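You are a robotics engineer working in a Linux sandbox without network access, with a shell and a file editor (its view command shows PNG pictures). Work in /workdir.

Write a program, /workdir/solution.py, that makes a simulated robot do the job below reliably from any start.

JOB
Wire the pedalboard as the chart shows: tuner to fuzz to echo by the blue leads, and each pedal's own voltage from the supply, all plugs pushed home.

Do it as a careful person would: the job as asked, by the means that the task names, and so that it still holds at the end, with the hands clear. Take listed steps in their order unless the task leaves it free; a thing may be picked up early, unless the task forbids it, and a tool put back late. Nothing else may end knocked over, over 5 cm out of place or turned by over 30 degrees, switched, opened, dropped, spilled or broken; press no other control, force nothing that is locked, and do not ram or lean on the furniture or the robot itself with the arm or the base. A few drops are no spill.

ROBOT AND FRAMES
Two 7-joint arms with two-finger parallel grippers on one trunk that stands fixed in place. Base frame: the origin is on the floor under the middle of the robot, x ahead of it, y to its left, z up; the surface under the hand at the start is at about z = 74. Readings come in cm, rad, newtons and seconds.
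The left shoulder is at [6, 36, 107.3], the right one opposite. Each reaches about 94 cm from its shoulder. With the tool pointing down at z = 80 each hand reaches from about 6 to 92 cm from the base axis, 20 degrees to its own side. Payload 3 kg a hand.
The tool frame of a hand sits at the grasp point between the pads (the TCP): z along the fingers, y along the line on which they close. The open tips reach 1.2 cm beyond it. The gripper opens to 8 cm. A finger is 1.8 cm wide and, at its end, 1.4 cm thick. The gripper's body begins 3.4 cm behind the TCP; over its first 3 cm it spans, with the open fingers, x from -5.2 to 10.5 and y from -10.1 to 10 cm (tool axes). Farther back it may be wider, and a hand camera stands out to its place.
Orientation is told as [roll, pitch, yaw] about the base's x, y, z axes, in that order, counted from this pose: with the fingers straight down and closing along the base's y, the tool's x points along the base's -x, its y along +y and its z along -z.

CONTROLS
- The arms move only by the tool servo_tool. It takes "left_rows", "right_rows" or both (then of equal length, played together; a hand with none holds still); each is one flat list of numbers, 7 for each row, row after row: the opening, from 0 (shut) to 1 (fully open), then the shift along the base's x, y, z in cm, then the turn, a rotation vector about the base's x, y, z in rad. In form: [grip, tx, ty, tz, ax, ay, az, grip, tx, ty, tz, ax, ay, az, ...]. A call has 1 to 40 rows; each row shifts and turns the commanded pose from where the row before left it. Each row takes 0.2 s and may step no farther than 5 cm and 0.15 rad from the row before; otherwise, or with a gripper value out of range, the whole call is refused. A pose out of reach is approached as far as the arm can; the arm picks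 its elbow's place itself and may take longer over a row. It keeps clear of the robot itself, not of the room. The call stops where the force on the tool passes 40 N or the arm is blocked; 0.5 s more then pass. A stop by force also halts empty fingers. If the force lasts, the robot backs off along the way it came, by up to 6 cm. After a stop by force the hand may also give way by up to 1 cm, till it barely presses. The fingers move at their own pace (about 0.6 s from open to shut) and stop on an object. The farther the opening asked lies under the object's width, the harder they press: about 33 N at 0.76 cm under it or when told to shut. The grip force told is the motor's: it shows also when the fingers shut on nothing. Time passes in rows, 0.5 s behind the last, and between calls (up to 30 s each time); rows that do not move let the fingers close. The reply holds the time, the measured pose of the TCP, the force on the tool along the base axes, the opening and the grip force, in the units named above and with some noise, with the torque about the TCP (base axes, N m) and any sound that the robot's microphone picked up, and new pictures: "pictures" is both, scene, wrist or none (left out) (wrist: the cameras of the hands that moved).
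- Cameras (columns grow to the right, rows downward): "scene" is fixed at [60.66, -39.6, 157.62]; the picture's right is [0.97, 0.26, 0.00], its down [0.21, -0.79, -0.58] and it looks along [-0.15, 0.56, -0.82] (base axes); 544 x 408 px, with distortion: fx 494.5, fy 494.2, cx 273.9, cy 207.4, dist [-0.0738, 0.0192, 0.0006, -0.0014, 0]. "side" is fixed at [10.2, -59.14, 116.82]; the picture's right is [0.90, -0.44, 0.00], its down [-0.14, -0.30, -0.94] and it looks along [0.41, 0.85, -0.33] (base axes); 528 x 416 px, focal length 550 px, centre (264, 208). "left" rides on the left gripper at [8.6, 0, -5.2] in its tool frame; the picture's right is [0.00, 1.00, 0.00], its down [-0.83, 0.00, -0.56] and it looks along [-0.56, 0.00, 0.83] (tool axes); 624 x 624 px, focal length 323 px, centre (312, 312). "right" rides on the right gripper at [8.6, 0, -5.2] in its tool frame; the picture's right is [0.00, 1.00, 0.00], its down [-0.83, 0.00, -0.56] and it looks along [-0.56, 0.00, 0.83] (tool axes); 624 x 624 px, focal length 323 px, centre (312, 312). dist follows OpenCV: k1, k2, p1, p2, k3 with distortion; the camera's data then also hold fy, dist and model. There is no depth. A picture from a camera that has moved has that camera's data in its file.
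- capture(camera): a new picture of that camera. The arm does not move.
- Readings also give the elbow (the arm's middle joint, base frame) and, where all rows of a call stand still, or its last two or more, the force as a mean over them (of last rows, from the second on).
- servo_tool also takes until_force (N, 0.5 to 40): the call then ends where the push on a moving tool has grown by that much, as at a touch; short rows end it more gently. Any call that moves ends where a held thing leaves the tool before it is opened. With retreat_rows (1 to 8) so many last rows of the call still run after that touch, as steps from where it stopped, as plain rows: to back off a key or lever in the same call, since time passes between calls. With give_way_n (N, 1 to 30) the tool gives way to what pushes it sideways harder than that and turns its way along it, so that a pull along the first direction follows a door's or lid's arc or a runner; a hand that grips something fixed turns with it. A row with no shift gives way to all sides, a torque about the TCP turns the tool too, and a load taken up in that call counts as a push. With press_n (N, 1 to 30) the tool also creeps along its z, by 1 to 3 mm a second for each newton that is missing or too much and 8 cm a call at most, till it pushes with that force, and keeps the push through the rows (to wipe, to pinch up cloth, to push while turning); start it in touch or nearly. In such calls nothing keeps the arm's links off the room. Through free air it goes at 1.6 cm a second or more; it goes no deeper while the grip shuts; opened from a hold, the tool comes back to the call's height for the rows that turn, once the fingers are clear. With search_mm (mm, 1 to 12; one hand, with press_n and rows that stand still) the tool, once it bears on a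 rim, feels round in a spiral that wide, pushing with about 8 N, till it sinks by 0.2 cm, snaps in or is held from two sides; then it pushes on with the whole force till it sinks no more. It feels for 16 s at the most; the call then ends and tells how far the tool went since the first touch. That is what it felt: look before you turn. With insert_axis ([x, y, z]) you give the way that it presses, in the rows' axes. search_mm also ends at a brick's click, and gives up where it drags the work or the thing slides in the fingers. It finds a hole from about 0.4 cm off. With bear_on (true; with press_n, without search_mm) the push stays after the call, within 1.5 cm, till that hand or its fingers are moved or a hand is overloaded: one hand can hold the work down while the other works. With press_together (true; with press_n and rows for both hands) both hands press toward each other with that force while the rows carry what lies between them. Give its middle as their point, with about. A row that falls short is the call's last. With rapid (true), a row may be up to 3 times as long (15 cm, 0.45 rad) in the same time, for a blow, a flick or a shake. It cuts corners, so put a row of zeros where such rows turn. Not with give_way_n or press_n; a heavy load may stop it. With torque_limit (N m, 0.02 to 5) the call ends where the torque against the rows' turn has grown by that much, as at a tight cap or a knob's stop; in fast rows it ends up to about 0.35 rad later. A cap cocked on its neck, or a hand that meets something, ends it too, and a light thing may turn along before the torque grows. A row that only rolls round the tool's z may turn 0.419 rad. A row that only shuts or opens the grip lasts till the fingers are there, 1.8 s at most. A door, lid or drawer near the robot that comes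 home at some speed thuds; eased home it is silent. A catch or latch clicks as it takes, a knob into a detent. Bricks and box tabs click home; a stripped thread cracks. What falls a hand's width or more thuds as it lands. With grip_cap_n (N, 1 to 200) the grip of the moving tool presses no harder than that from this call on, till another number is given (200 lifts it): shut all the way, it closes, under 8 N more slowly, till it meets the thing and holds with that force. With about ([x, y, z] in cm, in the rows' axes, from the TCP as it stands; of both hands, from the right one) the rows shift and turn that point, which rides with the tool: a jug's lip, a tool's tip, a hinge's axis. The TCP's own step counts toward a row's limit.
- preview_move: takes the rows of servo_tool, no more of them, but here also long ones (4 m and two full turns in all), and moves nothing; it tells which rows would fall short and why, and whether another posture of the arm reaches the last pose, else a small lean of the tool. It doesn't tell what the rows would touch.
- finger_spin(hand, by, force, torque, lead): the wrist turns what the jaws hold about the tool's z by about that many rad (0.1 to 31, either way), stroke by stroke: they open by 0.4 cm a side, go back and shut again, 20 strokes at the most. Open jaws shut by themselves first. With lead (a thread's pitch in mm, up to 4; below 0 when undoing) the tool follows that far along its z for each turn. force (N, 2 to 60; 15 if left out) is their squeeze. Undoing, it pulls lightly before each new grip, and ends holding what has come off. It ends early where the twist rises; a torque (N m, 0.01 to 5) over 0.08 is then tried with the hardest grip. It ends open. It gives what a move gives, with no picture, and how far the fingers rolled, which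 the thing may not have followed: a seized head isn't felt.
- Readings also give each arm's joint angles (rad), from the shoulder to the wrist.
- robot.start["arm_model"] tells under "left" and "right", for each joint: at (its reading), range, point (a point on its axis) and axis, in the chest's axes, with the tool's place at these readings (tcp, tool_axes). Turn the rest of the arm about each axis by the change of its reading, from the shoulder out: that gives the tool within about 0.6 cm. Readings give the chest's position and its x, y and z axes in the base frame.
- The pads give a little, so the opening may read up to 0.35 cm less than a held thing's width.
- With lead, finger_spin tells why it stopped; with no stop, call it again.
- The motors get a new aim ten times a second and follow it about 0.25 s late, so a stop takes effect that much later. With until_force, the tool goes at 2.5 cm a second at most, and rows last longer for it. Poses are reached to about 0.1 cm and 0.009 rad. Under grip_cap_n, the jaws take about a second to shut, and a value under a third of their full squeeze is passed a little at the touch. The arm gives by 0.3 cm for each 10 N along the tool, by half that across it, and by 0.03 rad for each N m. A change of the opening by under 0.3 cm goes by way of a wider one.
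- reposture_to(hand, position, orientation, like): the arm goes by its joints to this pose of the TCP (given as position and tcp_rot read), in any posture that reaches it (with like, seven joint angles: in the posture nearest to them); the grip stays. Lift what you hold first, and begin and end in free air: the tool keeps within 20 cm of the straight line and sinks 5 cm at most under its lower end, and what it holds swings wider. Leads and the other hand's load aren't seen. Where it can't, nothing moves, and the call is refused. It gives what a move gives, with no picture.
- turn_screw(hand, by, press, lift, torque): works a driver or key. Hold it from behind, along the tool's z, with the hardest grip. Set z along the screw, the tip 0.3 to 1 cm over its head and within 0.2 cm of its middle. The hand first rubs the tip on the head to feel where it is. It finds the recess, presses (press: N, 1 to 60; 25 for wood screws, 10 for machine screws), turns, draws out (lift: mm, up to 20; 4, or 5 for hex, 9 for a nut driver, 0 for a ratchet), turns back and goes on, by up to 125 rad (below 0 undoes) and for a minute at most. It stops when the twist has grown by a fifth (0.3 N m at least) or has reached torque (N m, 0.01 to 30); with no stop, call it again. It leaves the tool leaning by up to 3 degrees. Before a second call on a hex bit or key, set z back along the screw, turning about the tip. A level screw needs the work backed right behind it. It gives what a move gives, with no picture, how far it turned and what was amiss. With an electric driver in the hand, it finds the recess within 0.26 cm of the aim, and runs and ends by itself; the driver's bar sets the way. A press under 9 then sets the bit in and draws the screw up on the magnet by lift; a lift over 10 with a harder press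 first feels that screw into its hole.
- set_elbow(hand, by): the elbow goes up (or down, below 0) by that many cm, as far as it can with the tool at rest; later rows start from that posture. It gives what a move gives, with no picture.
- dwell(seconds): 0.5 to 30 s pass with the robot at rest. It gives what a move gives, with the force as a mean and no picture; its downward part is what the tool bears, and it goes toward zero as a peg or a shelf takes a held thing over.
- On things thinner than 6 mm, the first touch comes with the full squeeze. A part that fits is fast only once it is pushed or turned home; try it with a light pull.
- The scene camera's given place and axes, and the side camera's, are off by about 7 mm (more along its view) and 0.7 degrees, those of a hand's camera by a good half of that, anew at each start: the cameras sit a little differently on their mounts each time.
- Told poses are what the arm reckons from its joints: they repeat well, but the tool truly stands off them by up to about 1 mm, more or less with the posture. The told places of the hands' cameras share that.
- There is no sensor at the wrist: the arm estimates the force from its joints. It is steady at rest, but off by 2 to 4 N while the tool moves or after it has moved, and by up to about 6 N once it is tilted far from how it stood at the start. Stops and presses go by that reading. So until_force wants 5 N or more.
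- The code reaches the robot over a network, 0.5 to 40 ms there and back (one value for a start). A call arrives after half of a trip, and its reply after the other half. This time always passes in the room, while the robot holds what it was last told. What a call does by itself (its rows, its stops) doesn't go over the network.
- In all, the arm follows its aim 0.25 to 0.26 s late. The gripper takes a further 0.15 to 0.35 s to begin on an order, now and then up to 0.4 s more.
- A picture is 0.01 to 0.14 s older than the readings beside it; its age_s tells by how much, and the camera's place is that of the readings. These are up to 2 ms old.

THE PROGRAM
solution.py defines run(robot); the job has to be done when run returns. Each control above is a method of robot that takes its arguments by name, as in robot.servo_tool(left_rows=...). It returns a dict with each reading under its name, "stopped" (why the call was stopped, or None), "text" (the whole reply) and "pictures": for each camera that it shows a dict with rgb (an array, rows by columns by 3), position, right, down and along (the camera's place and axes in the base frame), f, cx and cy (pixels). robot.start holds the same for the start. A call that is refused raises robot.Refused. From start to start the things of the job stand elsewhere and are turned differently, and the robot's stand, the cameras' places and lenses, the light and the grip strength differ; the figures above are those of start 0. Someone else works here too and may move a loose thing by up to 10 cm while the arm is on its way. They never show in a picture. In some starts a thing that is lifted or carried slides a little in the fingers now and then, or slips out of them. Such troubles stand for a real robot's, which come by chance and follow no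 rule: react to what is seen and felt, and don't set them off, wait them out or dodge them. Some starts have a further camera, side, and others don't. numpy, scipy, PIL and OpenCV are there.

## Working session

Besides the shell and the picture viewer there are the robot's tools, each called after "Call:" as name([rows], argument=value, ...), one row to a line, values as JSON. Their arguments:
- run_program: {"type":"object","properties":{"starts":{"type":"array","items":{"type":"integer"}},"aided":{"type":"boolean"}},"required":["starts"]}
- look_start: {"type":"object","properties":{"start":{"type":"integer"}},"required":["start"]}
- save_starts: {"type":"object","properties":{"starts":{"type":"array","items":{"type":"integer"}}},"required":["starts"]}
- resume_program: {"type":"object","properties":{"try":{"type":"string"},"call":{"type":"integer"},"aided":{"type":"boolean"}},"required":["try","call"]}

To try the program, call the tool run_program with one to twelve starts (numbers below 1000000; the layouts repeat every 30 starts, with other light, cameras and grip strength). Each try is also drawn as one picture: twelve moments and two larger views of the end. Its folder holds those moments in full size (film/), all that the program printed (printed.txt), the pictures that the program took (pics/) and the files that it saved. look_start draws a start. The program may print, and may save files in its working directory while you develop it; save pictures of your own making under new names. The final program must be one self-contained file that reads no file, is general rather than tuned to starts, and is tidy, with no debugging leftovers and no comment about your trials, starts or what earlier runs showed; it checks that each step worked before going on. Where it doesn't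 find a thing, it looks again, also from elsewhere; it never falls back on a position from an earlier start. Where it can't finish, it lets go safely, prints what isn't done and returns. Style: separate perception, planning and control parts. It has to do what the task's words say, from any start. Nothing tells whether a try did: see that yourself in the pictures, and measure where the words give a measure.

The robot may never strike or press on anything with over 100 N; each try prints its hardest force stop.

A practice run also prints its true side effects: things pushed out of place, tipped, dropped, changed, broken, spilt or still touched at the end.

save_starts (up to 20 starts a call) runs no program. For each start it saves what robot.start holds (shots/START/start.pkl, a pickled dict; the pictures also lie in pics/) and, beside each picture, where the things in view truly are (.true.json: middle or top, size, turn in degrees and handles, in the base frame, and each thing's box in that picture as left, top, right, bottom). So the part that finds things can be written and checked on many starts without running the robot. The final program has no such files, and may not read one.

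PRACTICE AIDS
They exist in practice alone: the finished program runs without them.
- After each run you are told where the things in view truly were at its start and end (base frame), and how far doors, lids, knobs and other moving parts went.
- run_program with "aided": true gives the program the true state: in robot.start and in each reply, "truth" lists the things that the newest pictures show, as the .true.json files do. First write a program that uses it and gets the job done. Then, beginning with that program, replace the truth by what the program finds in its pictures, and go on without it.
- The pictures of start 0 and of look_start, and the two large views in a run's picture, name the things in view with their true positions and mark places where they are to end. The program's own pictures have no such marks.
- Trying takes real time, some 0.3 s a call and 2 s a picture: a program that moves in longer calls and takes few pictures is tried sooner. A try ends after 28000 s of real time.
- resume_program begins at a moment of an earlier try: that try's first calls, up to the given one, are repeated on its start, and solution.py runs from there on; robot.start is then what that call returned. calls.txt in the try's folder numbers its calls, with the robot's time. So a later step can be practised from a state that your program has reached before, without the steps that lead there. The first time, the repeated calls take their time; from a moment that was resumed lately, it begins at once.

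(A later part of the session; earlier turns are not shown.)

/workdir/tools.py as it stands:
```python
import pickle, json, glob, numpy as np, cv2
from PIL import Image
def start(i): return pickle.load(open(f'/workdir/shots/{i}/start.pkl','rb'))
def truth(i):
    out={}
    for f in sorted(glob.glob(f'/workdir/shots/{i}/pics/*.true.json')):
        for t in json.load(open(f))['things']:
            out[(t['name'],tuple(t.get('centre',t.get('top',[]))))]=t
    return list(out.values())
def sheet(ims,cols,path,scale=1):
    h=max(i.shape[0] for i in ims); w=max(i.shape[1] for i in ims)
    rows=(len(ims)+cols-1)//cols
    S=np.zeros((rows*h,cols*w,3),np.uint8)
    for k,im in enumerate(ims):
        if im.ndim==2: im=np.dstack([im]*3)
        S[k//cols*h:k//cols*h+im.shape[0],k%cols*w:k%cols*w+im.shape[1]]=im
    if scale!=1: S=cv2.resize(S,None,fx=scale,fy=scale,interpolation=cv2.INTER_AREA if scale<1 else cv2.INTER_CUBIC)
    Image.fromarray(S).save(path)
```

View /workdir/tmp/a.png

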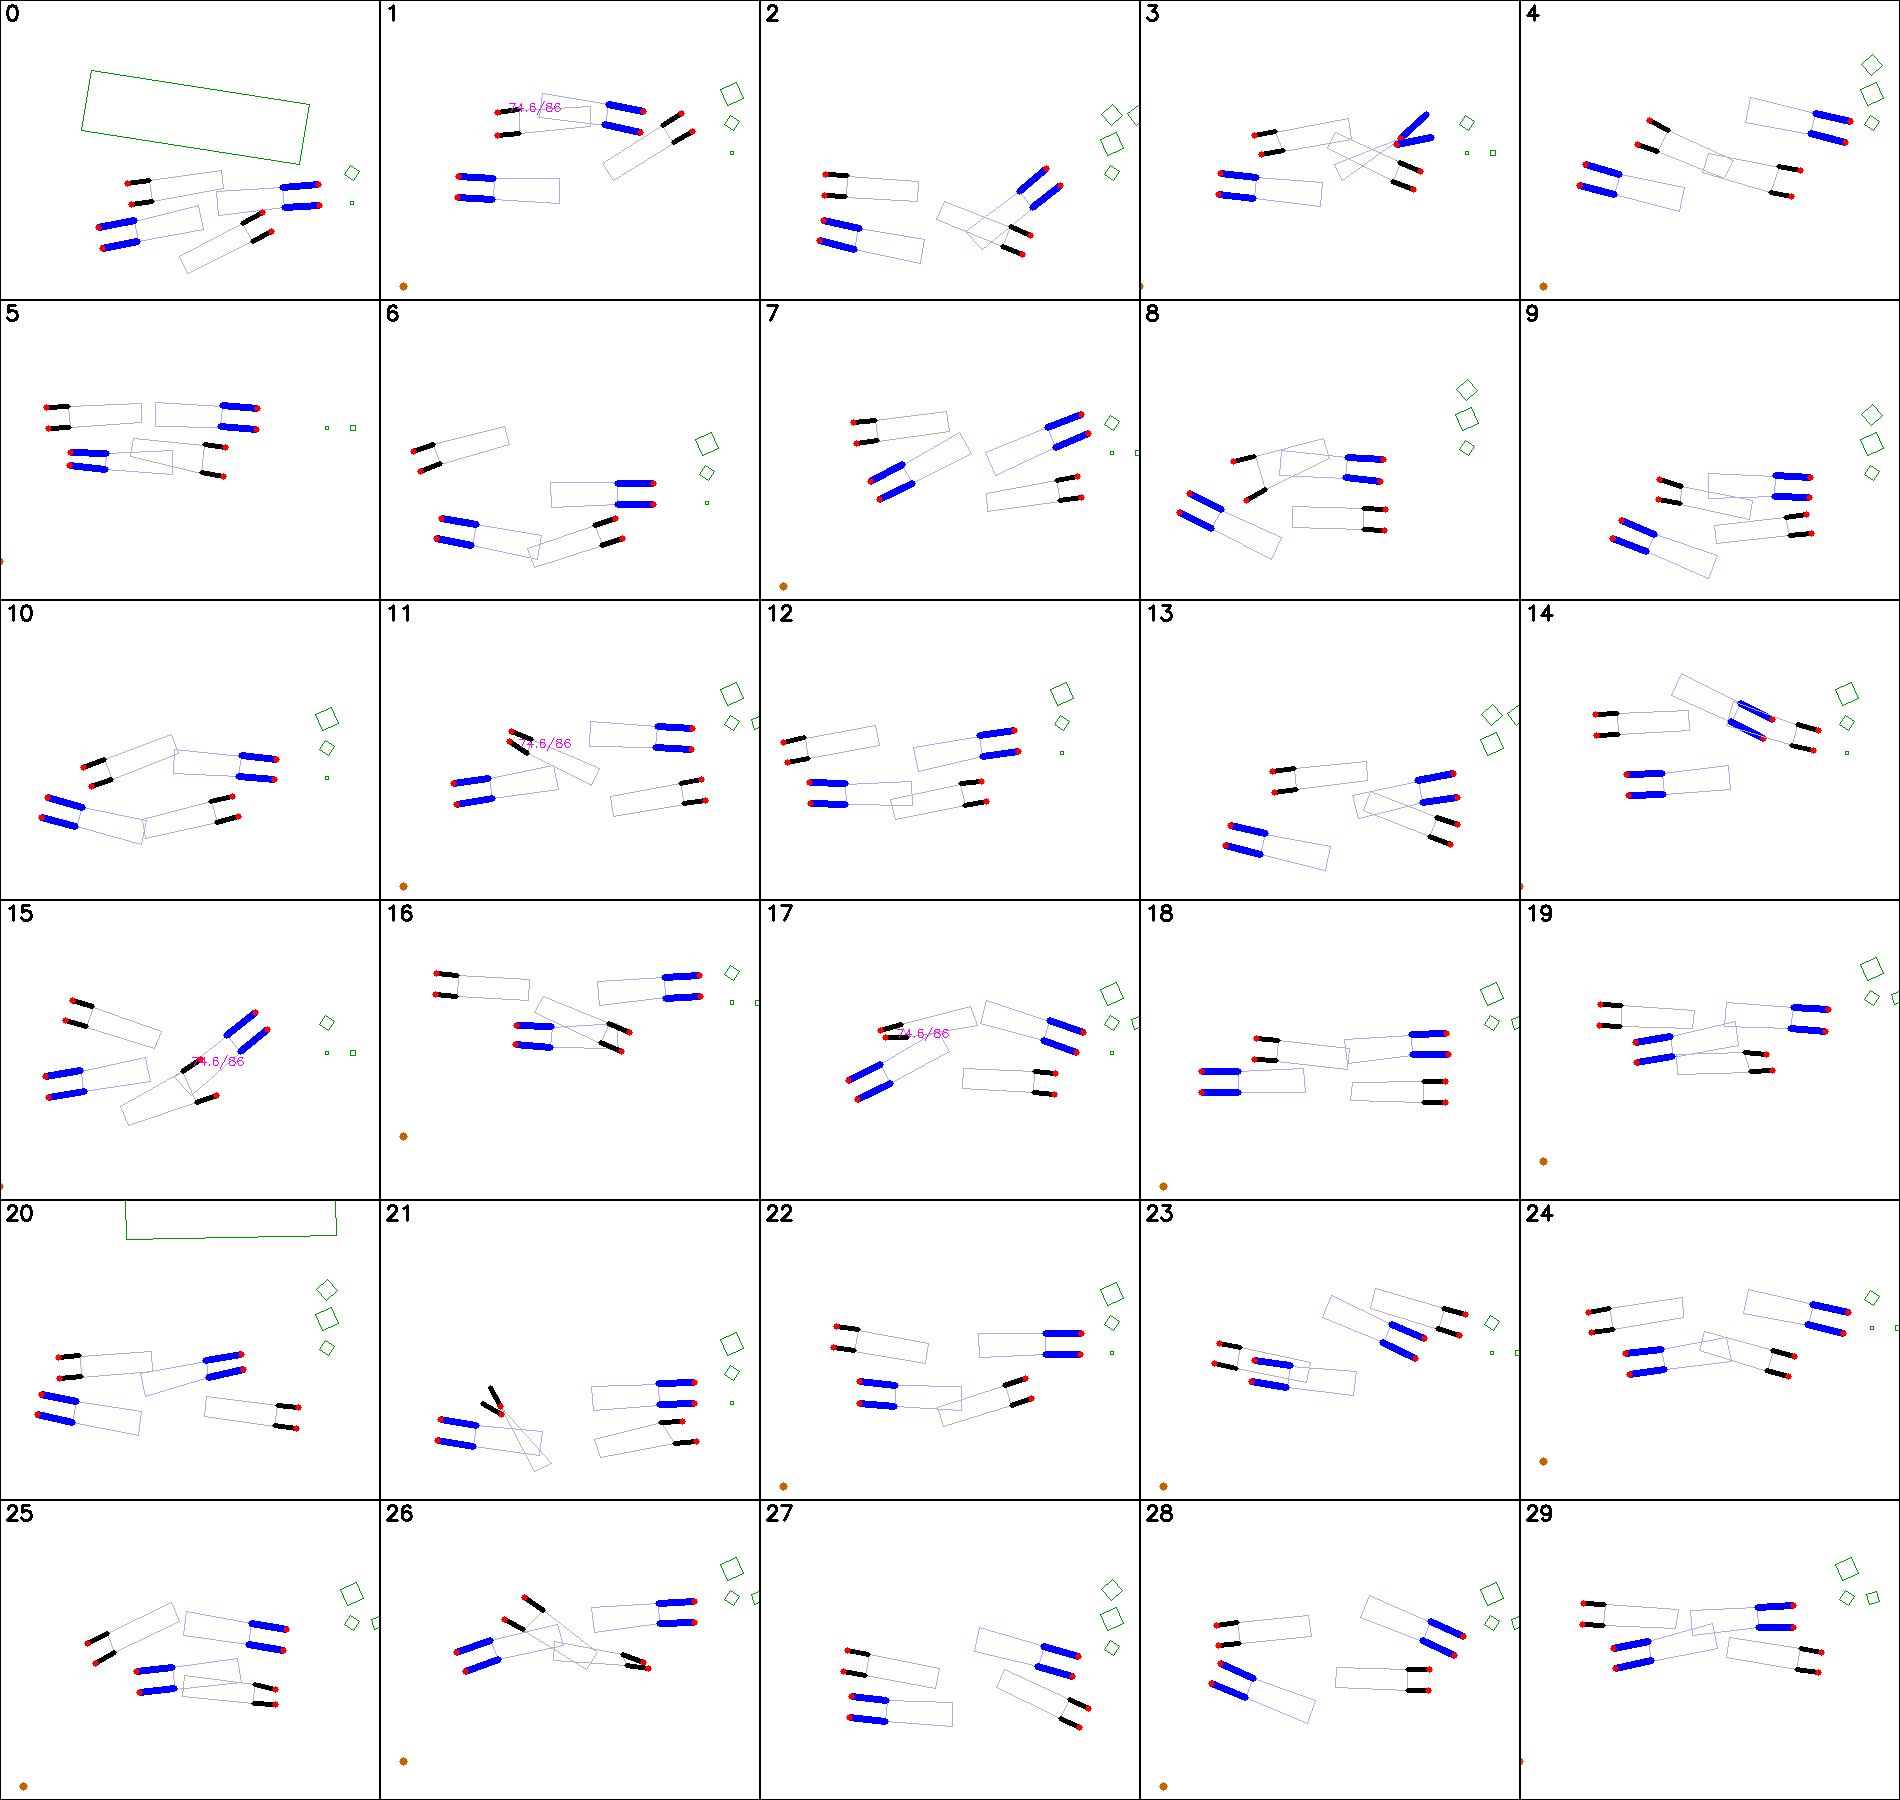

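```bash
cd /workdir && cat > explore_lib.py <<'E'
import numpy as np, pickle
from scipy.spatial.transform import Rotation as Rot
R0=np.diag([-1.,1,-1])
def ori(roll=0,pitch=0,yaw=0): return Rot.from_euler('xyz',[roll,pitch,yaw]).as_matrix()@R0
class Arm:
    def __init__(s,robot,side,state):
        s.r=robot; s.side=side; s.st=state; s.grip=1.0
    @property
    def p(s): return np.array(s.st['last'][s.side+'_position'],float)
    @property
    def R(s): return ori(*s.st['last'][s.side+'_tcp_rot'])
    def rows(s,p,R,step=4.0,turn=0.14):
        d=np.array(p,float)-s.p; w=Rot.from_matrix(R@s.R.T).as_rotvec()
        n=int(max(1,np.ceil(np.linalg.norm(d)/step),np.ceil(np.linalg.norm(w)/turn)))
        return [float(v) for _ in range(n) for v in [s.grip,*(d/n),*(w/n)]]
    def call(s,rows,**k):
        r=s.r.servo_tool(**{s.side+'_rows':rows},**k); s.st['last']=r
        if r['stopped']: print('STOP',r['stopped'])
        return r
    def go(s,p,R=None,step=4.0,**k):
        return s.call(s.rows(p,s.R if R is None else R,step),**k)
    def set_grip(s,g,**k):
        s.grip=g; return s.call([g,0,0,0,0,0,0],**k)
    def look(s,name,cam=None):
        r=s.r.capture(camera=cam or s.side)
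        pickle.dump({'r':r,'last':{k:v for k,v in s.st['last'].items() if k!='pictures'}},open(name+'.pkl','wb'))
        return r
    def show(s,tag=''):
        L=s.st['last']; k=s.side
        print(tag,'t',L['t'],'p',L[k+'_position'],'rot',L[k+'_tcp_rot'],'F',L[k+'_force'],'T',L[k+'_torque'],'open',L[k+'_opening'],L[k+'_finger_force'],'q',L[k+'_joint angles'],'elb',L[k+'_elbow'])
E
cat explore_lib.py > solution.py; cat >> solution.py <<'E'
import time
def run(robot):
    st={'last':robot.start}
    L=Arm(robot,'left',st); Rr=Arm(robot,'right',st)
    t=time.time()
    r=Rr.go([40,-30,110],ori()); print(r['text']); print(r.keys())
    yaw=np.radians(-9); f=np.array([np.cos(yaw),np.sin(yaw),0]); l=np.array([-f[1],f[0],0]); c=np.array([64.5,12.9,0])-6.1*f
    L.go([50,25,102],ori()); L.show(); r=L.look('v0'); print(r['text'],r.keys())
    L.go([48,12,102],ori()); L.look('v1')
    k=2
    for s,back,z,pitch,dy in [(0,8,92,-.3,0),(17,5,84,-.45,0),(8,5,84,-.45,0),(-3,5,84,-.45,0),(-14,5,84,-.45,0),(-14,4,82,-.7,0),(-3,4,82,-.7,0),(8,4,82,-.7,0),(17,4,82,-.7,0),(12,-6,88,0,0),(-8,-6,88,0,0),(-8,4,86,-.3,.6),(8,4,86,-.3,-.6)]:
        L.go(c+s*l-back*f+[0,0,z],ori(0,pitch,yaw+dy)); L.show(k); L.look(f'v{k}'); k+=1
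    L.go([45,25,90],ori(0,0,0))
    L.go([43.2,29,81],ori(0,0,1.57)); L.show(); L.look('v20')
    L.go([51,24,84],ori(0,0,1.57)); L.show(); L.look('v21')
    L.go([48,27,90],ori(0,0.59,0)); L.show(); L.look('v22')
    L.go([45,27,84],ori(0,0.0,0)); L.show(); L.look('v23')
    L.go([45,20,100],ori(0,0,0)); 
    Rr.go([45,-6,92],ori(0,-.6,1.57)); Rr.show(); Rr.look('g0')
    L.set_grip(0); L.look('g1'); Rr.look('g2')
    print('wall',time.time()-t)
E
```

```text
(no output)
```

Call:
run_program(starts=[0], aided=true)

```text
start 0: the program ran to its end; ended at 40 s after 46 calls; force stops 0; side effects: none; picture: runs/003_start0/film.png
truly, at the start (base frame, cm): blue patch lead middle [43.2, 17.2, 74.3]; patch plug middle [39.0, 28.0, 74.7], turned 10.0 degrees; patch plug middle [43.2, 28.7, 74.7], turned 11.0 degrees; blue patch lead middle [48.1, 3.1, 74.4]; patch plug middle [50.8, -8.1, 74.7], turned -176.0 degrees; patch plug middle [46.7, -8.4, 74.7], turned -176.0 degrees; black power lead middle [51.3, 13.9, 74.3]; power plug middle [47.4, 23.6, 74.5], turned 10.0 degrees; power plug middle [51.6, 24.3, 74.5], turned 10.0 degrees; black power lead middle [37.8, 9.6, 74.3]; power plug middle [44.4, 1.5, 74.5], turned -152.0 degrees; power plug middle [40.7, -0.4, 74.5], turned -152.0 degrees; door lever middle [23.9, 55.1, 102.1], turned to -0.0 degrees (shut 0.0, open 40.0); pedalboard middle [64.5, 12.9, 77.9], turned -99.0 degrees; small valve middle [53.4, -18.4, 78.2], turned -30.0 degrees; fuse middle [47.5, -18.4, 76.0], turned -90.0 degrees
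truly, at the end (base frame, cm): blue patch lead middle [43.2, 17.2, 74.3]; patch plug middle [39.0, 28.0, 74.7], turned 10.0 degrees; patch plug middle [43.2, 28.7, 74.7], turned 11.0 degrees; blue patch lead middle [48.1, 3.1, 74.4]; patch plug middle [50.8, -8.1, 74.7], turned -176.0 degrees; patch plug middle [46.7, -8.4, 74.7], turned -176.0 degrees; black power lead middle [51.3, 13.9, 74.3]; power plug middle [47.4, 23.6, 74.5], turned 10.0 degrees; power plug middle [51.6, 24.3, 74.5], turned 10.0 degrees; black power lead middle [37.8, 9.6, 74.3]; power plug middle [44.4, 1.5, 74.5], turned -152.0 degrees; power plug middle [40.7, -0.4, 74.5], turned -152.0 degrees; small valve middle [53.4, -18.4, 78.2], turned -30.0 degrees; fuse middle [47.5, -18.4, 76.0], turned -90.0 degrees; rectifier valve middle [59.2, -18.4, 79.4], turned -65.0 degrees; pilot bulb middle [47.5, -23.6, 76.5], turned -90.0 degrees
truly, parts that move: door lever turns from 0 (shut) to 40 (open) degrees: -0 at the start, -0 to -0 on the way, -0 at the end
, -0.7, -0.152] F [-1.5, 2.3, -1.0] T [-0.27, 0.03, -0.19] open 7.99 0.1 q [1.55, 0.784, -0.834, 2.382, -0.103, -0.332, 0.983] elb [12.7, 9.91, 125.81]
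8 t 13.5 p [53.98, 11.36, 81.98] rot [0.0, -0.703, -0.157] F [-0.8, 2.3, -1.3] T [-0.18, 0.04, -0.23] open 7.99 0.0 q [1.379, 0.766, -0.88, 2.524, -0.274, -0.557, 0.962] elb [17.09, 11.99, 126.41]
9 t 14.4 p [54.44, 13.56, 82.0] rot [0.002, -0.703, -0.155] F [-0.1, 1.6, 1.8] T [-0.04, 0.42, -0.37] open 7.99 0.1 q [1.133, 0.641, -0.62, 2.552, 0.007, -0.574, 0.564] elb [20.59, 16.09, 128.6]
10 t 15.2 p [54.53, 13.98, 81.99] rot [0.002, -0.703, -0.155] F [-1.4, 0.3, 0.9] T [0.07, 0.19, -0.15] open 7.99 0.0 q [1.121, 0.639, -0.62, 2.555, -0.003, -0.579, 0.564] elb [20.89, 16.29, 128.69]
11 t 17.2 p [66.21, 24.76, 88.04] rot [-0.002, 0.006, -0.166] F [-0.3, 1.7, 1.4] T [-0.03, -0.05, -0.06] open 7.99 0.1 q [0.047, 0.45, 0.141, 1.977, -0.091, 0.726, 0.079] elb [27.0, 33.79, 132.19]
12 t 18.8 p [63.21, 5.05, 87.99] rot [0.007, 0.0, -0.152] F [-0.7, 1.3, -1.3] T [-0.15, -0.15, 0.13] open 7.99 0.1 q [0.33, 0.55, 0.183, 1.815, -0.145, 0.791, 0.438] elb [27.69, 27.0, 130.0]
13 t 20.3 p [53.2, 6.55, 86.01] rot [-0.009, -0.304, 0.445] F [0.1, 1.2, -0.4] T [-0.18, 0.16, -0.17] open 7.99 0.0 q [0.731, 0.333, -0.161, 2.286, -0.527, 0.41, 1.501] elb [20.31, 24.89, 134.5]
14 t 22.8 p [55.86, 22.43, 85.97] rot [0.005, -0.299, -0.764] F [0.6, 2.1, -0.1] T [-0.08, -0.03, -0.2] open 7.99 0.1 q [-0.494, 0.321, 0.677, 2.503, -0.216, 0.14, -0.421] elb [22.62, 39.11, 135.2]
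 t 27.6 p [43.24, 29.06, 81.1] rot [0.004, 0.003, 1.569] F [1.2, 1.6, -0.2] T [-0.06, 0.1, -0.04] open 7.99 0.1 q [-0.415, 0.168, 0.518, 2.768, -0.333, 0.244, 1.988] elb [18.89, 37.21, 137.3]
 t 28.7 p [50.95, 23.96, 84.07] rot [0.0, 0.0, 1.564] F [-1.2, 2.0, -0.1] T [-0.17, -0.19, 0.1] open 7.99 0.1 q [-0.319, 0.248, 0.538, 2.506, -0.302, 0.438, 2.04] elb [21.19, 36.6, 136.19]
 t 31.7 p [48.02, 26.98, 89.97] rot [-0.005, 0.593, -0.004] F [0.8, -0.6, -0.5] T [-0.01, 0.0, 0.19] open 7.99 0.1 q [-0.644, 0.368, 0.838, 2.183, -0.14, 1.299, 0.316] elb [22.91, 40.99, 134.81]
 t 33.3 p [44.99, 26.93, 84.0] rot [0.0, 0.0, 0.005] F [-0.5, 1.6, 0.0] T [-0.17, 0.03, 0.05] open 7.99 0.1 q [-0.653, 0.12, 0.826, 2.719, -0.257, 0.353, 0.415] elb [17.1, 36.9, 138.01]
 t 38.6 p [45.07, -6.13, 92.04] rot [0.0, -0.6, 1.565] F [-0.8, 2.0, -0.2] T [-0.31, -0.08, 0.11] open 7.99 0.1 q [1.876, 0.145, -1.29, 2.503, 1.297, 0.644, -2.056] elb [11.49, -27.09, 138.2]
wall 42.19899868965149
```

```bash
cd /workdir && ls runs/003_start0 runs/003_start0/* | head -80; head -c 3500 runs/003_start0/printed.txt
```

```text
runs/003_start0/calls.txt
runs/003_start0/film.png
runs/003_start0/g0.pkl
runs/003_start0/g1.pkl
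runs/003_start0/g2.pkl
runs/003_start0/printed.txt
runs/003_start0/solution.py
runs/003_start0/v0.pkl
runs/003_start0/v1.pkl
runs/003_start0/v10.pkl
runs/003_start0/v11.pkl
runs/003_start0/v12.pkl
runs/003_start0/v13.pkl
runs/003_start0/v14.pkl
runs/003_start0/v2.pkl
runs/003_start0/v20.pkl
runs/003_start0/v21.pkl
runs/003_start0/v22.pkl
runs/003_start0/v23.pkl
runs/003_start0/v3.pkl
runs/003_start0/v4.pkl
runs/003_start0/v5.pkl
runs/003_start0/v6.pkl
runs/003_start0/v7.pkl
runs/003_start0/v8.pkl
runs/003_start0/v9.pkl

runs/003_start0:
calls.txt
film
film.png
g0.pkl
g1.pkl
g2.pkl
pics
printed.txt
solution.py
v0.pkl
v1.pkl
v10.pkl
v11.pkl
v12.pkl
v13.pkl
v14.pkl
v2.pkl
v20.pkl
v21.pkl
v22.pkl
v23.pkl
v3.pkl
v4.pkl
v5.pkl
v6.pkl
v7.pkl
v8.pkl
v9.pkl

runs/003_start0/film:
00_0s.png
01_6s.png
02_6s.png
03_11s.png
04_17s.png
05_23s.png
06_23s.png
07_29s.png
08_35s.png
09_40s.png
10_40s.png
11_40s.png

runs/003_start0/pics:
000_left.json
000_left.png
000_right.json
000_right.png
000_scene.json
000_scene.png
000_side.json
000_side.png
t: 2.0
left_position: [55.17, 36.06, 105.27]
left_tcp_rot: [0.0, -0.002, 0.0]
left_force: [1.0, 2.7, 0.5]
left_torque: [-0.17, 0.06, -0.12]
left_opening: 7.99
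left_finger_force: 0.1
left_joint angles: [-0.009, -0.147, 0.007, 2.286, 0.002, 0.998, -0.002]
left_elbow: [9.6, 36.0, 139.8]
right_position: [39.95, -30.08, 110.0]
right_tcp_rot: [0.004, 0.0, 0.0]
right_force: [0.8, 0.5, -0.2]
right_torque: [-0.29, 0.19, -0.28]
right_opening: 7.99
right_finger_force: 0.1
right_joint angles: [0.372, -0.679, -0.176, 2.616, -0.113, 1.197, 0.276]
right_elbow: [-6.09, -42.29, 137.0]
right joints allow a turn about the tool's z of: [2.967, -4.887]
chest position: [0.01, -0.0, 107.28]
chest axes: [[1.0, 0.0, -0.0001], [0.0, 1.0, 0.0], [0.0001, 0.0, 1.0]]
dict_keys(['stopped', 'text', 't', 'left_position', 'left_tcp_rot', 'left_force', 'left_torque', 'left_opening', 'left_finger_force', 'left_joint angles', 'left_elbow', 'right_position', 'right_tcp_rot', 'right_force', 'right_torque', 'right_opening', 'right_finger_force', 'right_joint angles', 'right_elbow', "right joints allow a turn about the tool's z of", 'chest position', 'chest axes', 'truth', 'pictures'])
 t 3.3 p [49.99, 24.98, 101.97] rot [0.002, -0.002, 0.002] F [-0.1, 2.1, 0.0] T [0.03, 0.01, -0.09] open 7.99 0.1 q [0.099, -0.22, 0.145, 2.456, 0.037, 0.904, 0.218] elb [6.99, 34.7, 139.91]
taken dict_keys(['stopped', 'text', 'taken', 'truth', 'pictures'])
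2 t 6.0 p [50.6, 15.21, 92.04] rot [-0.002, -0.298, -0.16] F [-1.3, 1.4, 0.6] T [-0.15, -0.13, -0.13] open 7.99 0.0 q [0.141, 0.019, 0.272, 2.599, -0.321, 0.246, 0.552] elb [14.09, 32.59, 138.7]
3 t 7.5 p [56.13, 31.37, 84.03] rot [0.0, -0.447, -0.164] F [-0.1, 2.2, 0.5] T [-0.24, 0.05, -0.22] open 7.99 0.1 q [0.222, 0.346, -0.304, 2.546, -0.824, -0.26, 0.646] elb [24.2, 34.39, 134.41]
4 t 8.7 p [54.89, 22.56, 84.01] rot [-0.002, -0.454, -0.15] F [0.4, 2.3, 1.0] T [-0.21, 0.2, -0.13] open 7.99 0.1 q [0.674, 0.358, -0.496, 2.58, -0.545, -0.248, 0.653] elb [22.39, 27.91, 134.4]
5 t 9.9 p [53.07, 11.7, 83.93] rot [0.004, -0.447, -0.155] F [-0.2, 0.4, 0.7] T [0.03, 0.15, -0.15] open 7.99 0.1 q [1.037, 0.405, -0.574, 2.515, -0.337, -0.145, 0.733] elb [19.41, 22.1, 133.6]
6 t 11.3 p [51.26, 0.74, 84.04] rot [-0.004, -0.448, -0.162] F [0.3, 1.0, -0.3] T [-0.04, 0.03, -0.1] open 7.99 0.1 q [1.25, 0.483, -0.572, 2.363, -0.227, -0.014, 0.845] elb [16.79, 17.6, 131.99]
7 t 12.3 p [52.45, 0.78, 82.04] rot [-0.001, -0.7, -0.152] F [-1.5, 2.3, -1.0] T [-0.27, 0.03, -0.19] open 7.99 0.1 q [1.55, 0.784, -0.834, 2.382, -0.103, -0.332, 0.983] elb [12.7, 9.91, 125.81]
8 t 13.5 p [53.98, 11.36, 81.98] rot [0.0, -0.703, -0.157] F [-0.8, 2.3, -1.3] T [-0.18, 0.04, -0.23] open 7.99 0.0 q [1.379, 0.766, -0.88, 2.524, -0.274, -0.557, 0.962] elb [17.09, 11.99, 126.41]
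9 t 14.4 p [54.44, 13.56, 82.0] rot [0.002, -0.703, -0.155] F [-0.1, 1.6, 1.8] T [-0.04, 0.42, -0.37] open 7.99 0.1 q [1.133, 0.641, -0.62, 2.552, 0.007, -0.574, 0.564] elb [20.59, 16.09, 128.6]
10 t 15.2 p [54.53, 13.98, 81.99] rot [0.002, -0.703, -0.155] F [-1.4, 0.3, 0.9] T [0.07, 0.19, -0.15] open 7.99 0.0 q [1.121, 0.639, -0.62, 2.555, -0.003, -0.579, 0.564] elb [20.89, 16.29, 128.69]
11 t 17.2 p [66.21, 24.76, 88.04] rot [-0.002, 0.006, -0.166] F [-0.3, 1.7, 1.4] T [-0.03, -0.05, -0.06] open 7.99 0.1 q [0.047, 0.45, 0.141, 1.977, -0.091, 0.726, 0.079] elb [27.0, 33.79, 132.19]
12 t 18.8 p [63.21, 5.05, 87.99] rot [0.007, 0.0, -0.152] F [-0.7, 1.3, -1.3] T [-0.15, -0.15, 0.13] open 7.99 0.1 q [0.33,
```

```bash
cd /workdir && cat >> tools.py <<'E'
def load(run,name):
    d=pickle.load(open(f'/workdir/runs/{run}/{name}.pkl','rb')); return d
def pic(run,name):
    d=load(run,name); return list(d['r']['pictures'].values())[0]
E
python3 -c "
from tools import *
R='003_start0'
sheet([pic(R,n)['rgb'] for n in ['v0','v2','v3','v4','v5','v6']],3,'tmp/a.png')
sheet([pic(R,n)['rgb'] for n in ['v11','v20','v21','v22','g1','g2']],3,'tmp/b.png')
print(load(R,'v2')['r']['taken'])
"
```

```text
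(no output)
```

View /workdir/tmp/a.png

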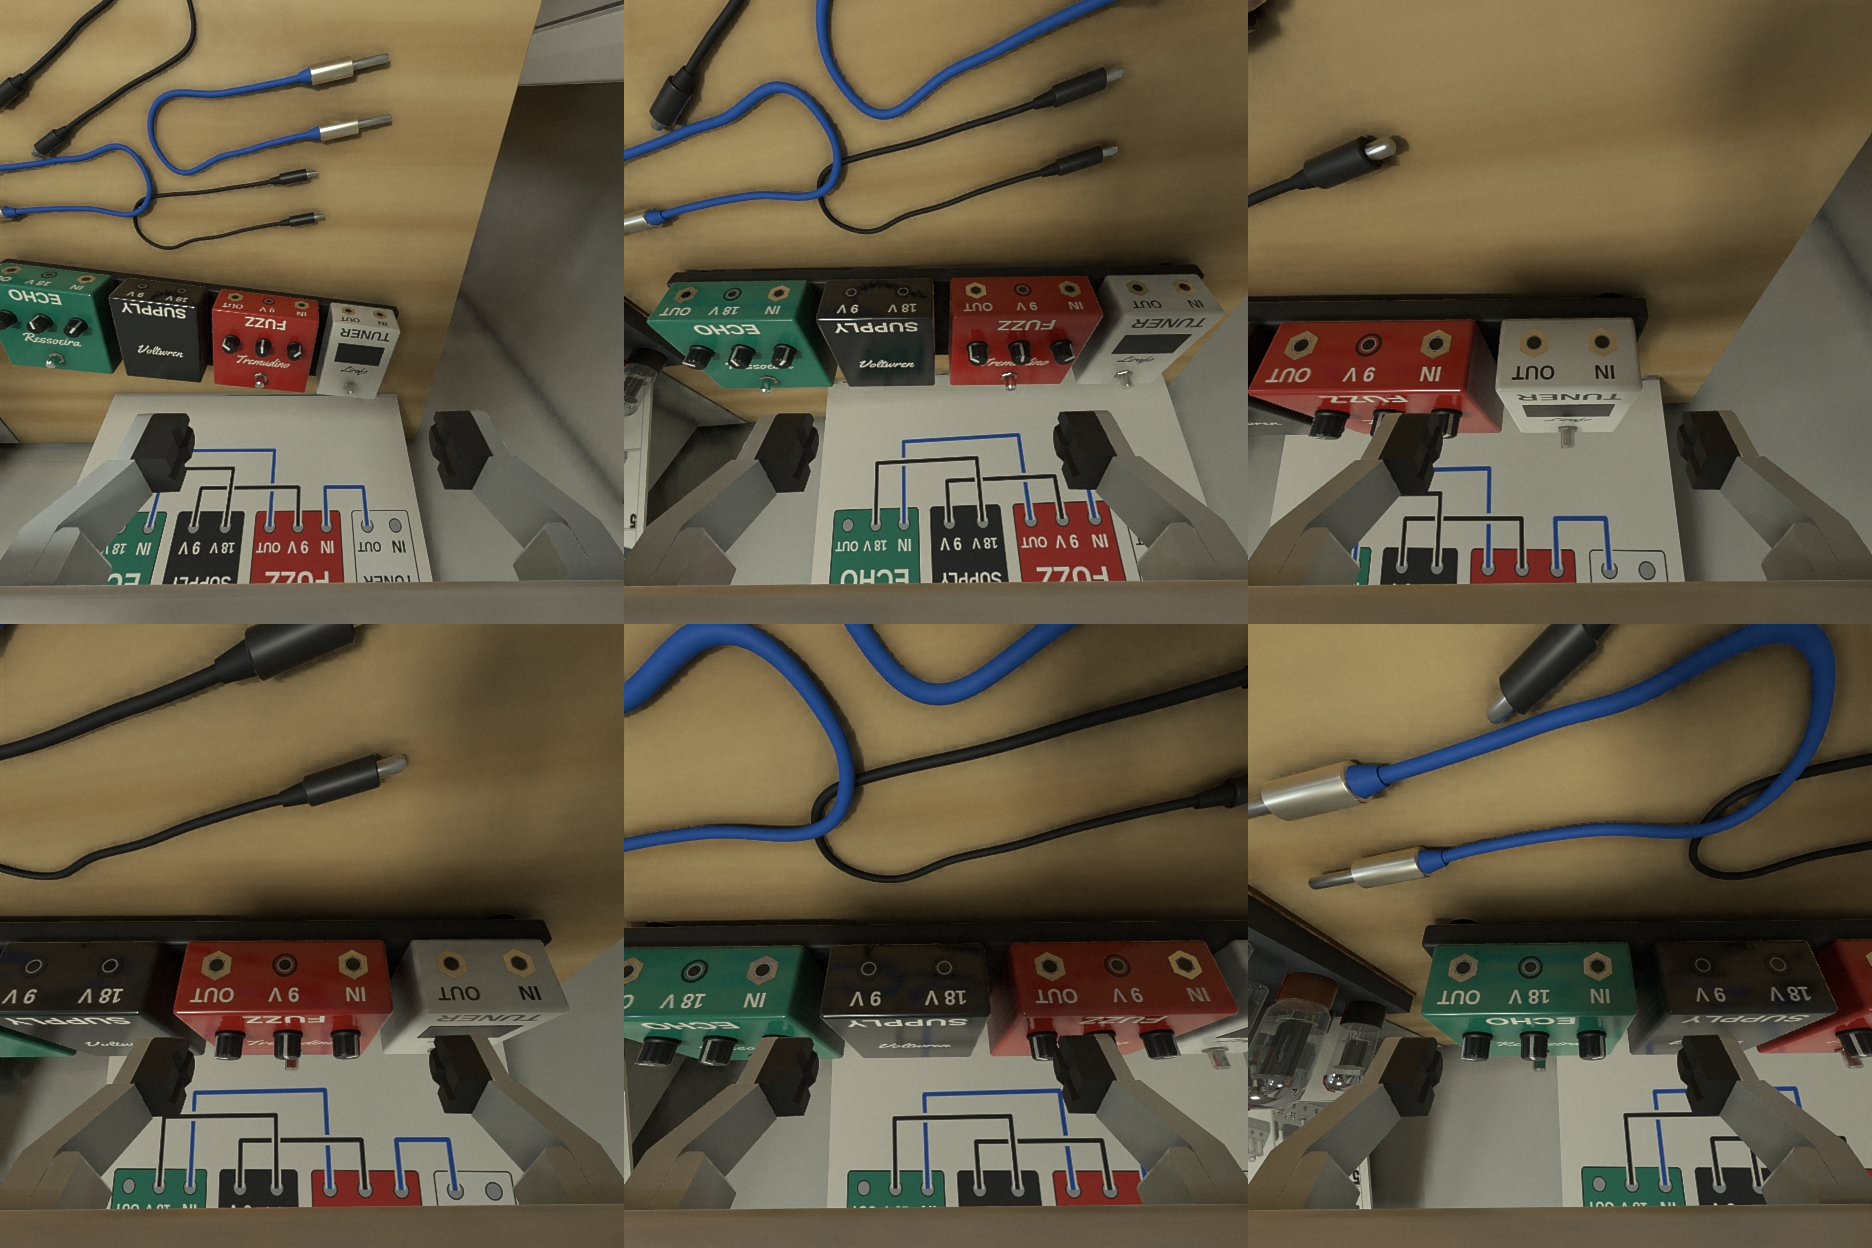

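View /workdir/tmp/b.png

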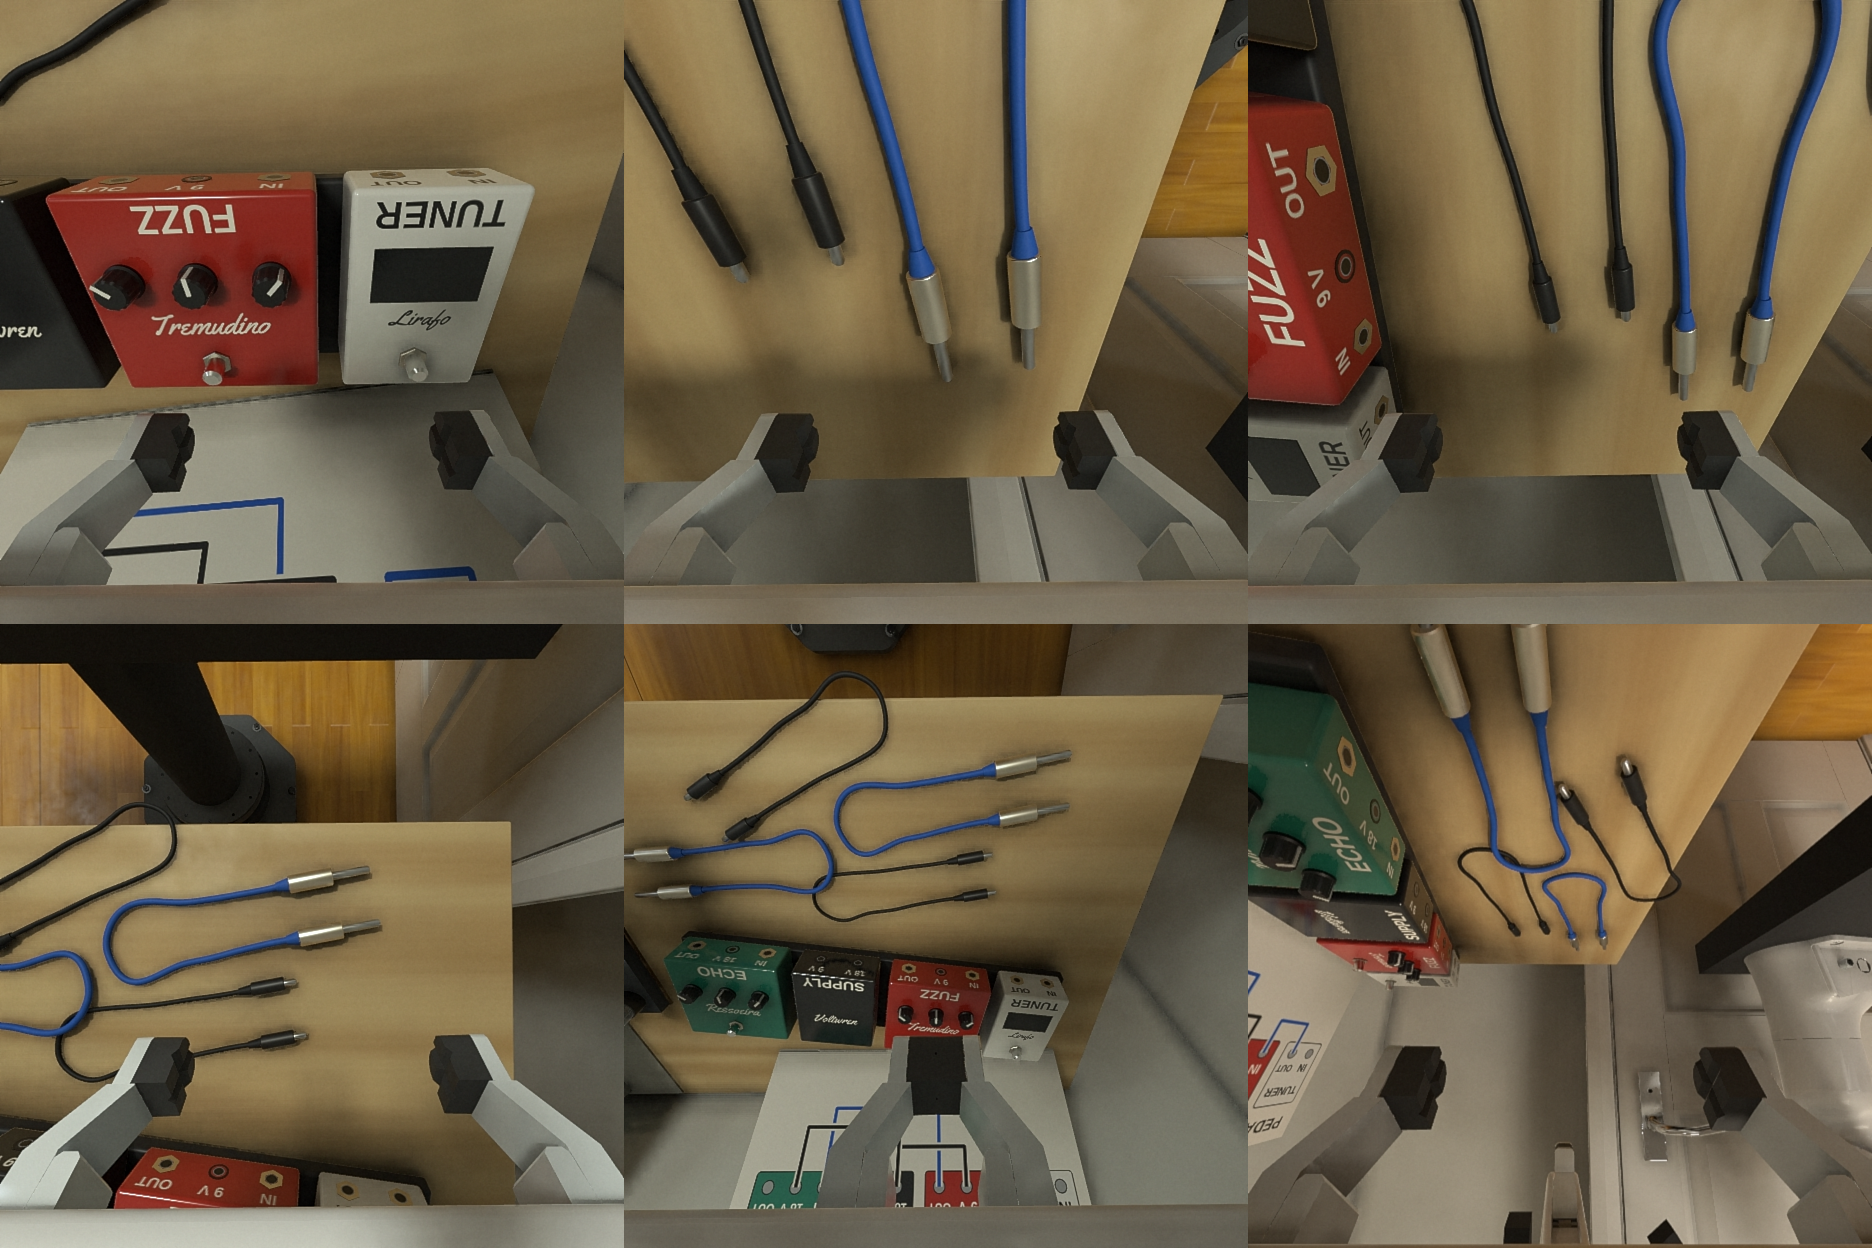

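```bash
cd /workdir && cat > ba.py <<'E'
from tools import *
from explore_lib import ori
from scipy.spatial.transform import Rotation as Rot
from scipy.optimize import least_squares
RUN='003_start0'
names=['v0','v1','v2','v3','v4','v5','v6','v7','v8','v9','v11','v12','v13','v14','v20','v21','v22','v23']
P=[pic(RUN,n) for n in names]
def cam(p,e=np.zeros(6),f=None):
    R=np.array([p['right'],p['down'],p['along']]).T
    U,_,V=np.linalg.svd(R); R=U@V
    return np.array(p['position'])+R@e[:3], R@Rot.from_rotvec(e[3:6]).as_matrix(), f or p['f']
def proj(c,X):
    Y=(X-c[0])@c[1]; return Y[...,:2]/Y[...,2:]*c[2]+311.5
def ray(c,uv):
    d=np.concatenate([(uv-311.5)/c[2],np.ones(uv.shape[:-1]+(1,))],-1)@c[1].T; return d/np.linalg.norm(d,axis=-1,keepdims=True)
if __name__=='__main__':
    s=cv2.SIFT_create(contrastThreshold=0.02,enable_precise_upscale=True)
    m=np.full((624,624),255,np.uint8); m[570:]=0; m[400:,:205]=0; m[400:,420:]=0
    K=[s.detectAndCompute(cv2.cvtColor(p['rgb'],cv2.COLOR_RGB2GRAY),m) for p in P]
    pairs=[]
    for i in range(len(P)):
        for j in range(i):
            ms=[a for a,b in cv2.BFMatcher().knnMatch(K[i][1],K[j][1],k=2) if a.distance<0.7*b.distance]
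            if len(ms)>5: pairs.append((i,j,np.array([K[i][0][a.queryIdx].pt for a in ms]),np.array([K[j][0][a.trainIdx].pt for a in ms])))
    def res(e):
        C=[cam(p,e) for p in P]; out=[]
        for i,j,a,b in pairs:
            ra,rb=ray(C[i],a),ray(C[j],b); t=C[j][0]-C[i][0]
            na=np.cross(t,ra); nb=np.cross(t,rb)
            out.append((na*rb).sum(1)/np.sqrt((na**2).sum(1)+(nb**2).sum(1))*323)
        return np.concatenate(out)
    e=np.zeros(6)
    for sc in (3,1,0.4): e=least_squares(res,e,loss='cauchy',f_scale=sc).x; print(e.round(4),np.median(abs(res(e))),len(res(e)))
    print(np.median(abs(res(e*0))))
    np.save('tmp/e003.npy',e)
E
python3 ba.py
cat > rect.py <<'E'
from ba import *
e=np.load('tmp/e003.npy')
C=[cam(p,e) for p in P]
def tri(obs):
    A=np.zeros((3,3));b=np.zeros(3)
    for n,u,v in obs:
        c=C[names.index(n)]; d=ray(c,np.array([u,v],float)); M=np.eye(3)-np.outer(d,d); A+=M; b+=M@c[0]
    return np.linalg.solve(A,b)
print(tri([('v3',353,342),('v4',519,339),('v2',561,287)]))
print(tri([('v3',52,346),('v4',216,341),('v2',351,290),('v5',425,343)]))
print(tri([('v6',349,342),('v5',139,346),('v2',155,293)]))
print(tri([('v6',215,343),('v2',61,294)]))
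E
python3 rect.py
```

```text
[-0.0179 -0.1295 -0.5895  0.0047  0.0059  0.0088] 15.113084358785644 5497
[-0.0548 -0.1103 -0.5791  0.006   0.0073  0.0086] 15.114348114806203 5497
[-0.085  -0.087  -0.5868  0.0065  0.0082  0.0085] 15.106617349756156 5497
14.817846342987595
[61.11282431 32.73678413 78.0208662 ]
[58.88197146 16.98672973 77.89841673]
[56.7496749   1.96970397 77.77713524]
[55.69148957 -5.20476482 77.72257883]
```

```bash
cd /workdir && cat > /tmp/p.py <<'E'
import re
s=open('ba.py').read()
s=s.replace("    for sc in (3,1,0.4): e=least_squares(res,e,loss='cauchy',f_scale=sc).x; print(e.round(4),np.median(abs(res(e))),len(res(e)))\n    print(np.median(abs(res(e*0))))",
"""    for sc in (4,2,1,0.7):
        ok=abs(res(e))<2*sc
        e=least_squares(lambda e:res(e)[ok],e,loss='cauchy',f_scale=sc/2).x; print(e.round(4),np.median(abs(res(e)[ok])),ok.sum())
    print(np.median(abs(res(e*0)[ok])))""")
s=s.replace("if a.distance<0.7*b.distance]","if a.distance<0.7*b.distance and b.distance>0]\n            ms=[a for a in ms if sum(x.trainIdx==a.trainIdx for x in ms)==1]")
open('ba.py','w').write(s)
E
python3 /tmp/p.py; python3 ba.py; python3 rect.py
```

```text
[-0.0363 -0.1227 -0.5904  0.0057  0.0071  0.0079] 0.5257916889684864 1874
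[-0.0676 -0.0983 -0.5986  0.0062  0.0078  0.008 ] 0.4813782687248088 1801
[-0.0939 -0.0768 -0.614   0.0067  0.0087  0.0079] 0.42563825331591404 1697
[-0.1028 -0.0636 -0.6219  0.0069  0.0089  0.0078] 0.38082848070443054 1556
0.6409726304455375
[61.0705505  32.73618837 78.0573137 ]
[58.86433242 16.98899701 77.93045786]
[56.74193911  1.9680078  77.80638892]
[55.70372324 -5.22074862 77.7421736 ]
```

```bash
cd /workdir && cat > rect.py <<'E'
from ba import *
e=np.zeros(6)
yaw=np.radians(-9); F=np.array([np.cos(yaw),np.sin(yaw),0]); Lf=np.array([-F[1],F[0],0]); Z=np.array([0,0,1.])
c0=np.array([64.5,12.9,0])-6.0*F
def rect(p,c,org,U,V,ur,vr,s):
    u,v=np.meshgrid(np.arange(ur[0],ur[1],np.sign(ur[1]-ur[0])/s),np.arange(vr[0],vr[1],np.sign(vr[1]-vr[0])/s))
    X=org+u[...,None]*U+v[...,None]*V
    uv=proj(c,X).astype(np.float32)
    return cv2.remap(p['rgb'],uv[...,0],uv[...,1],cv2.INTER_CUBIC)
if __name__=='__main__':
    ims=[]
    for n in ['v2','v3','v4','v5','v6','v13']:
        p=P[names.index(n)]
        ims.append(rect(p,cam(p,e),c0,Lf,Z,(23,-23),(82,74.5),40))
    sheet(ims,1,'tmp/a.png')
E
python3 rect.py
```

```text
(no output)
```

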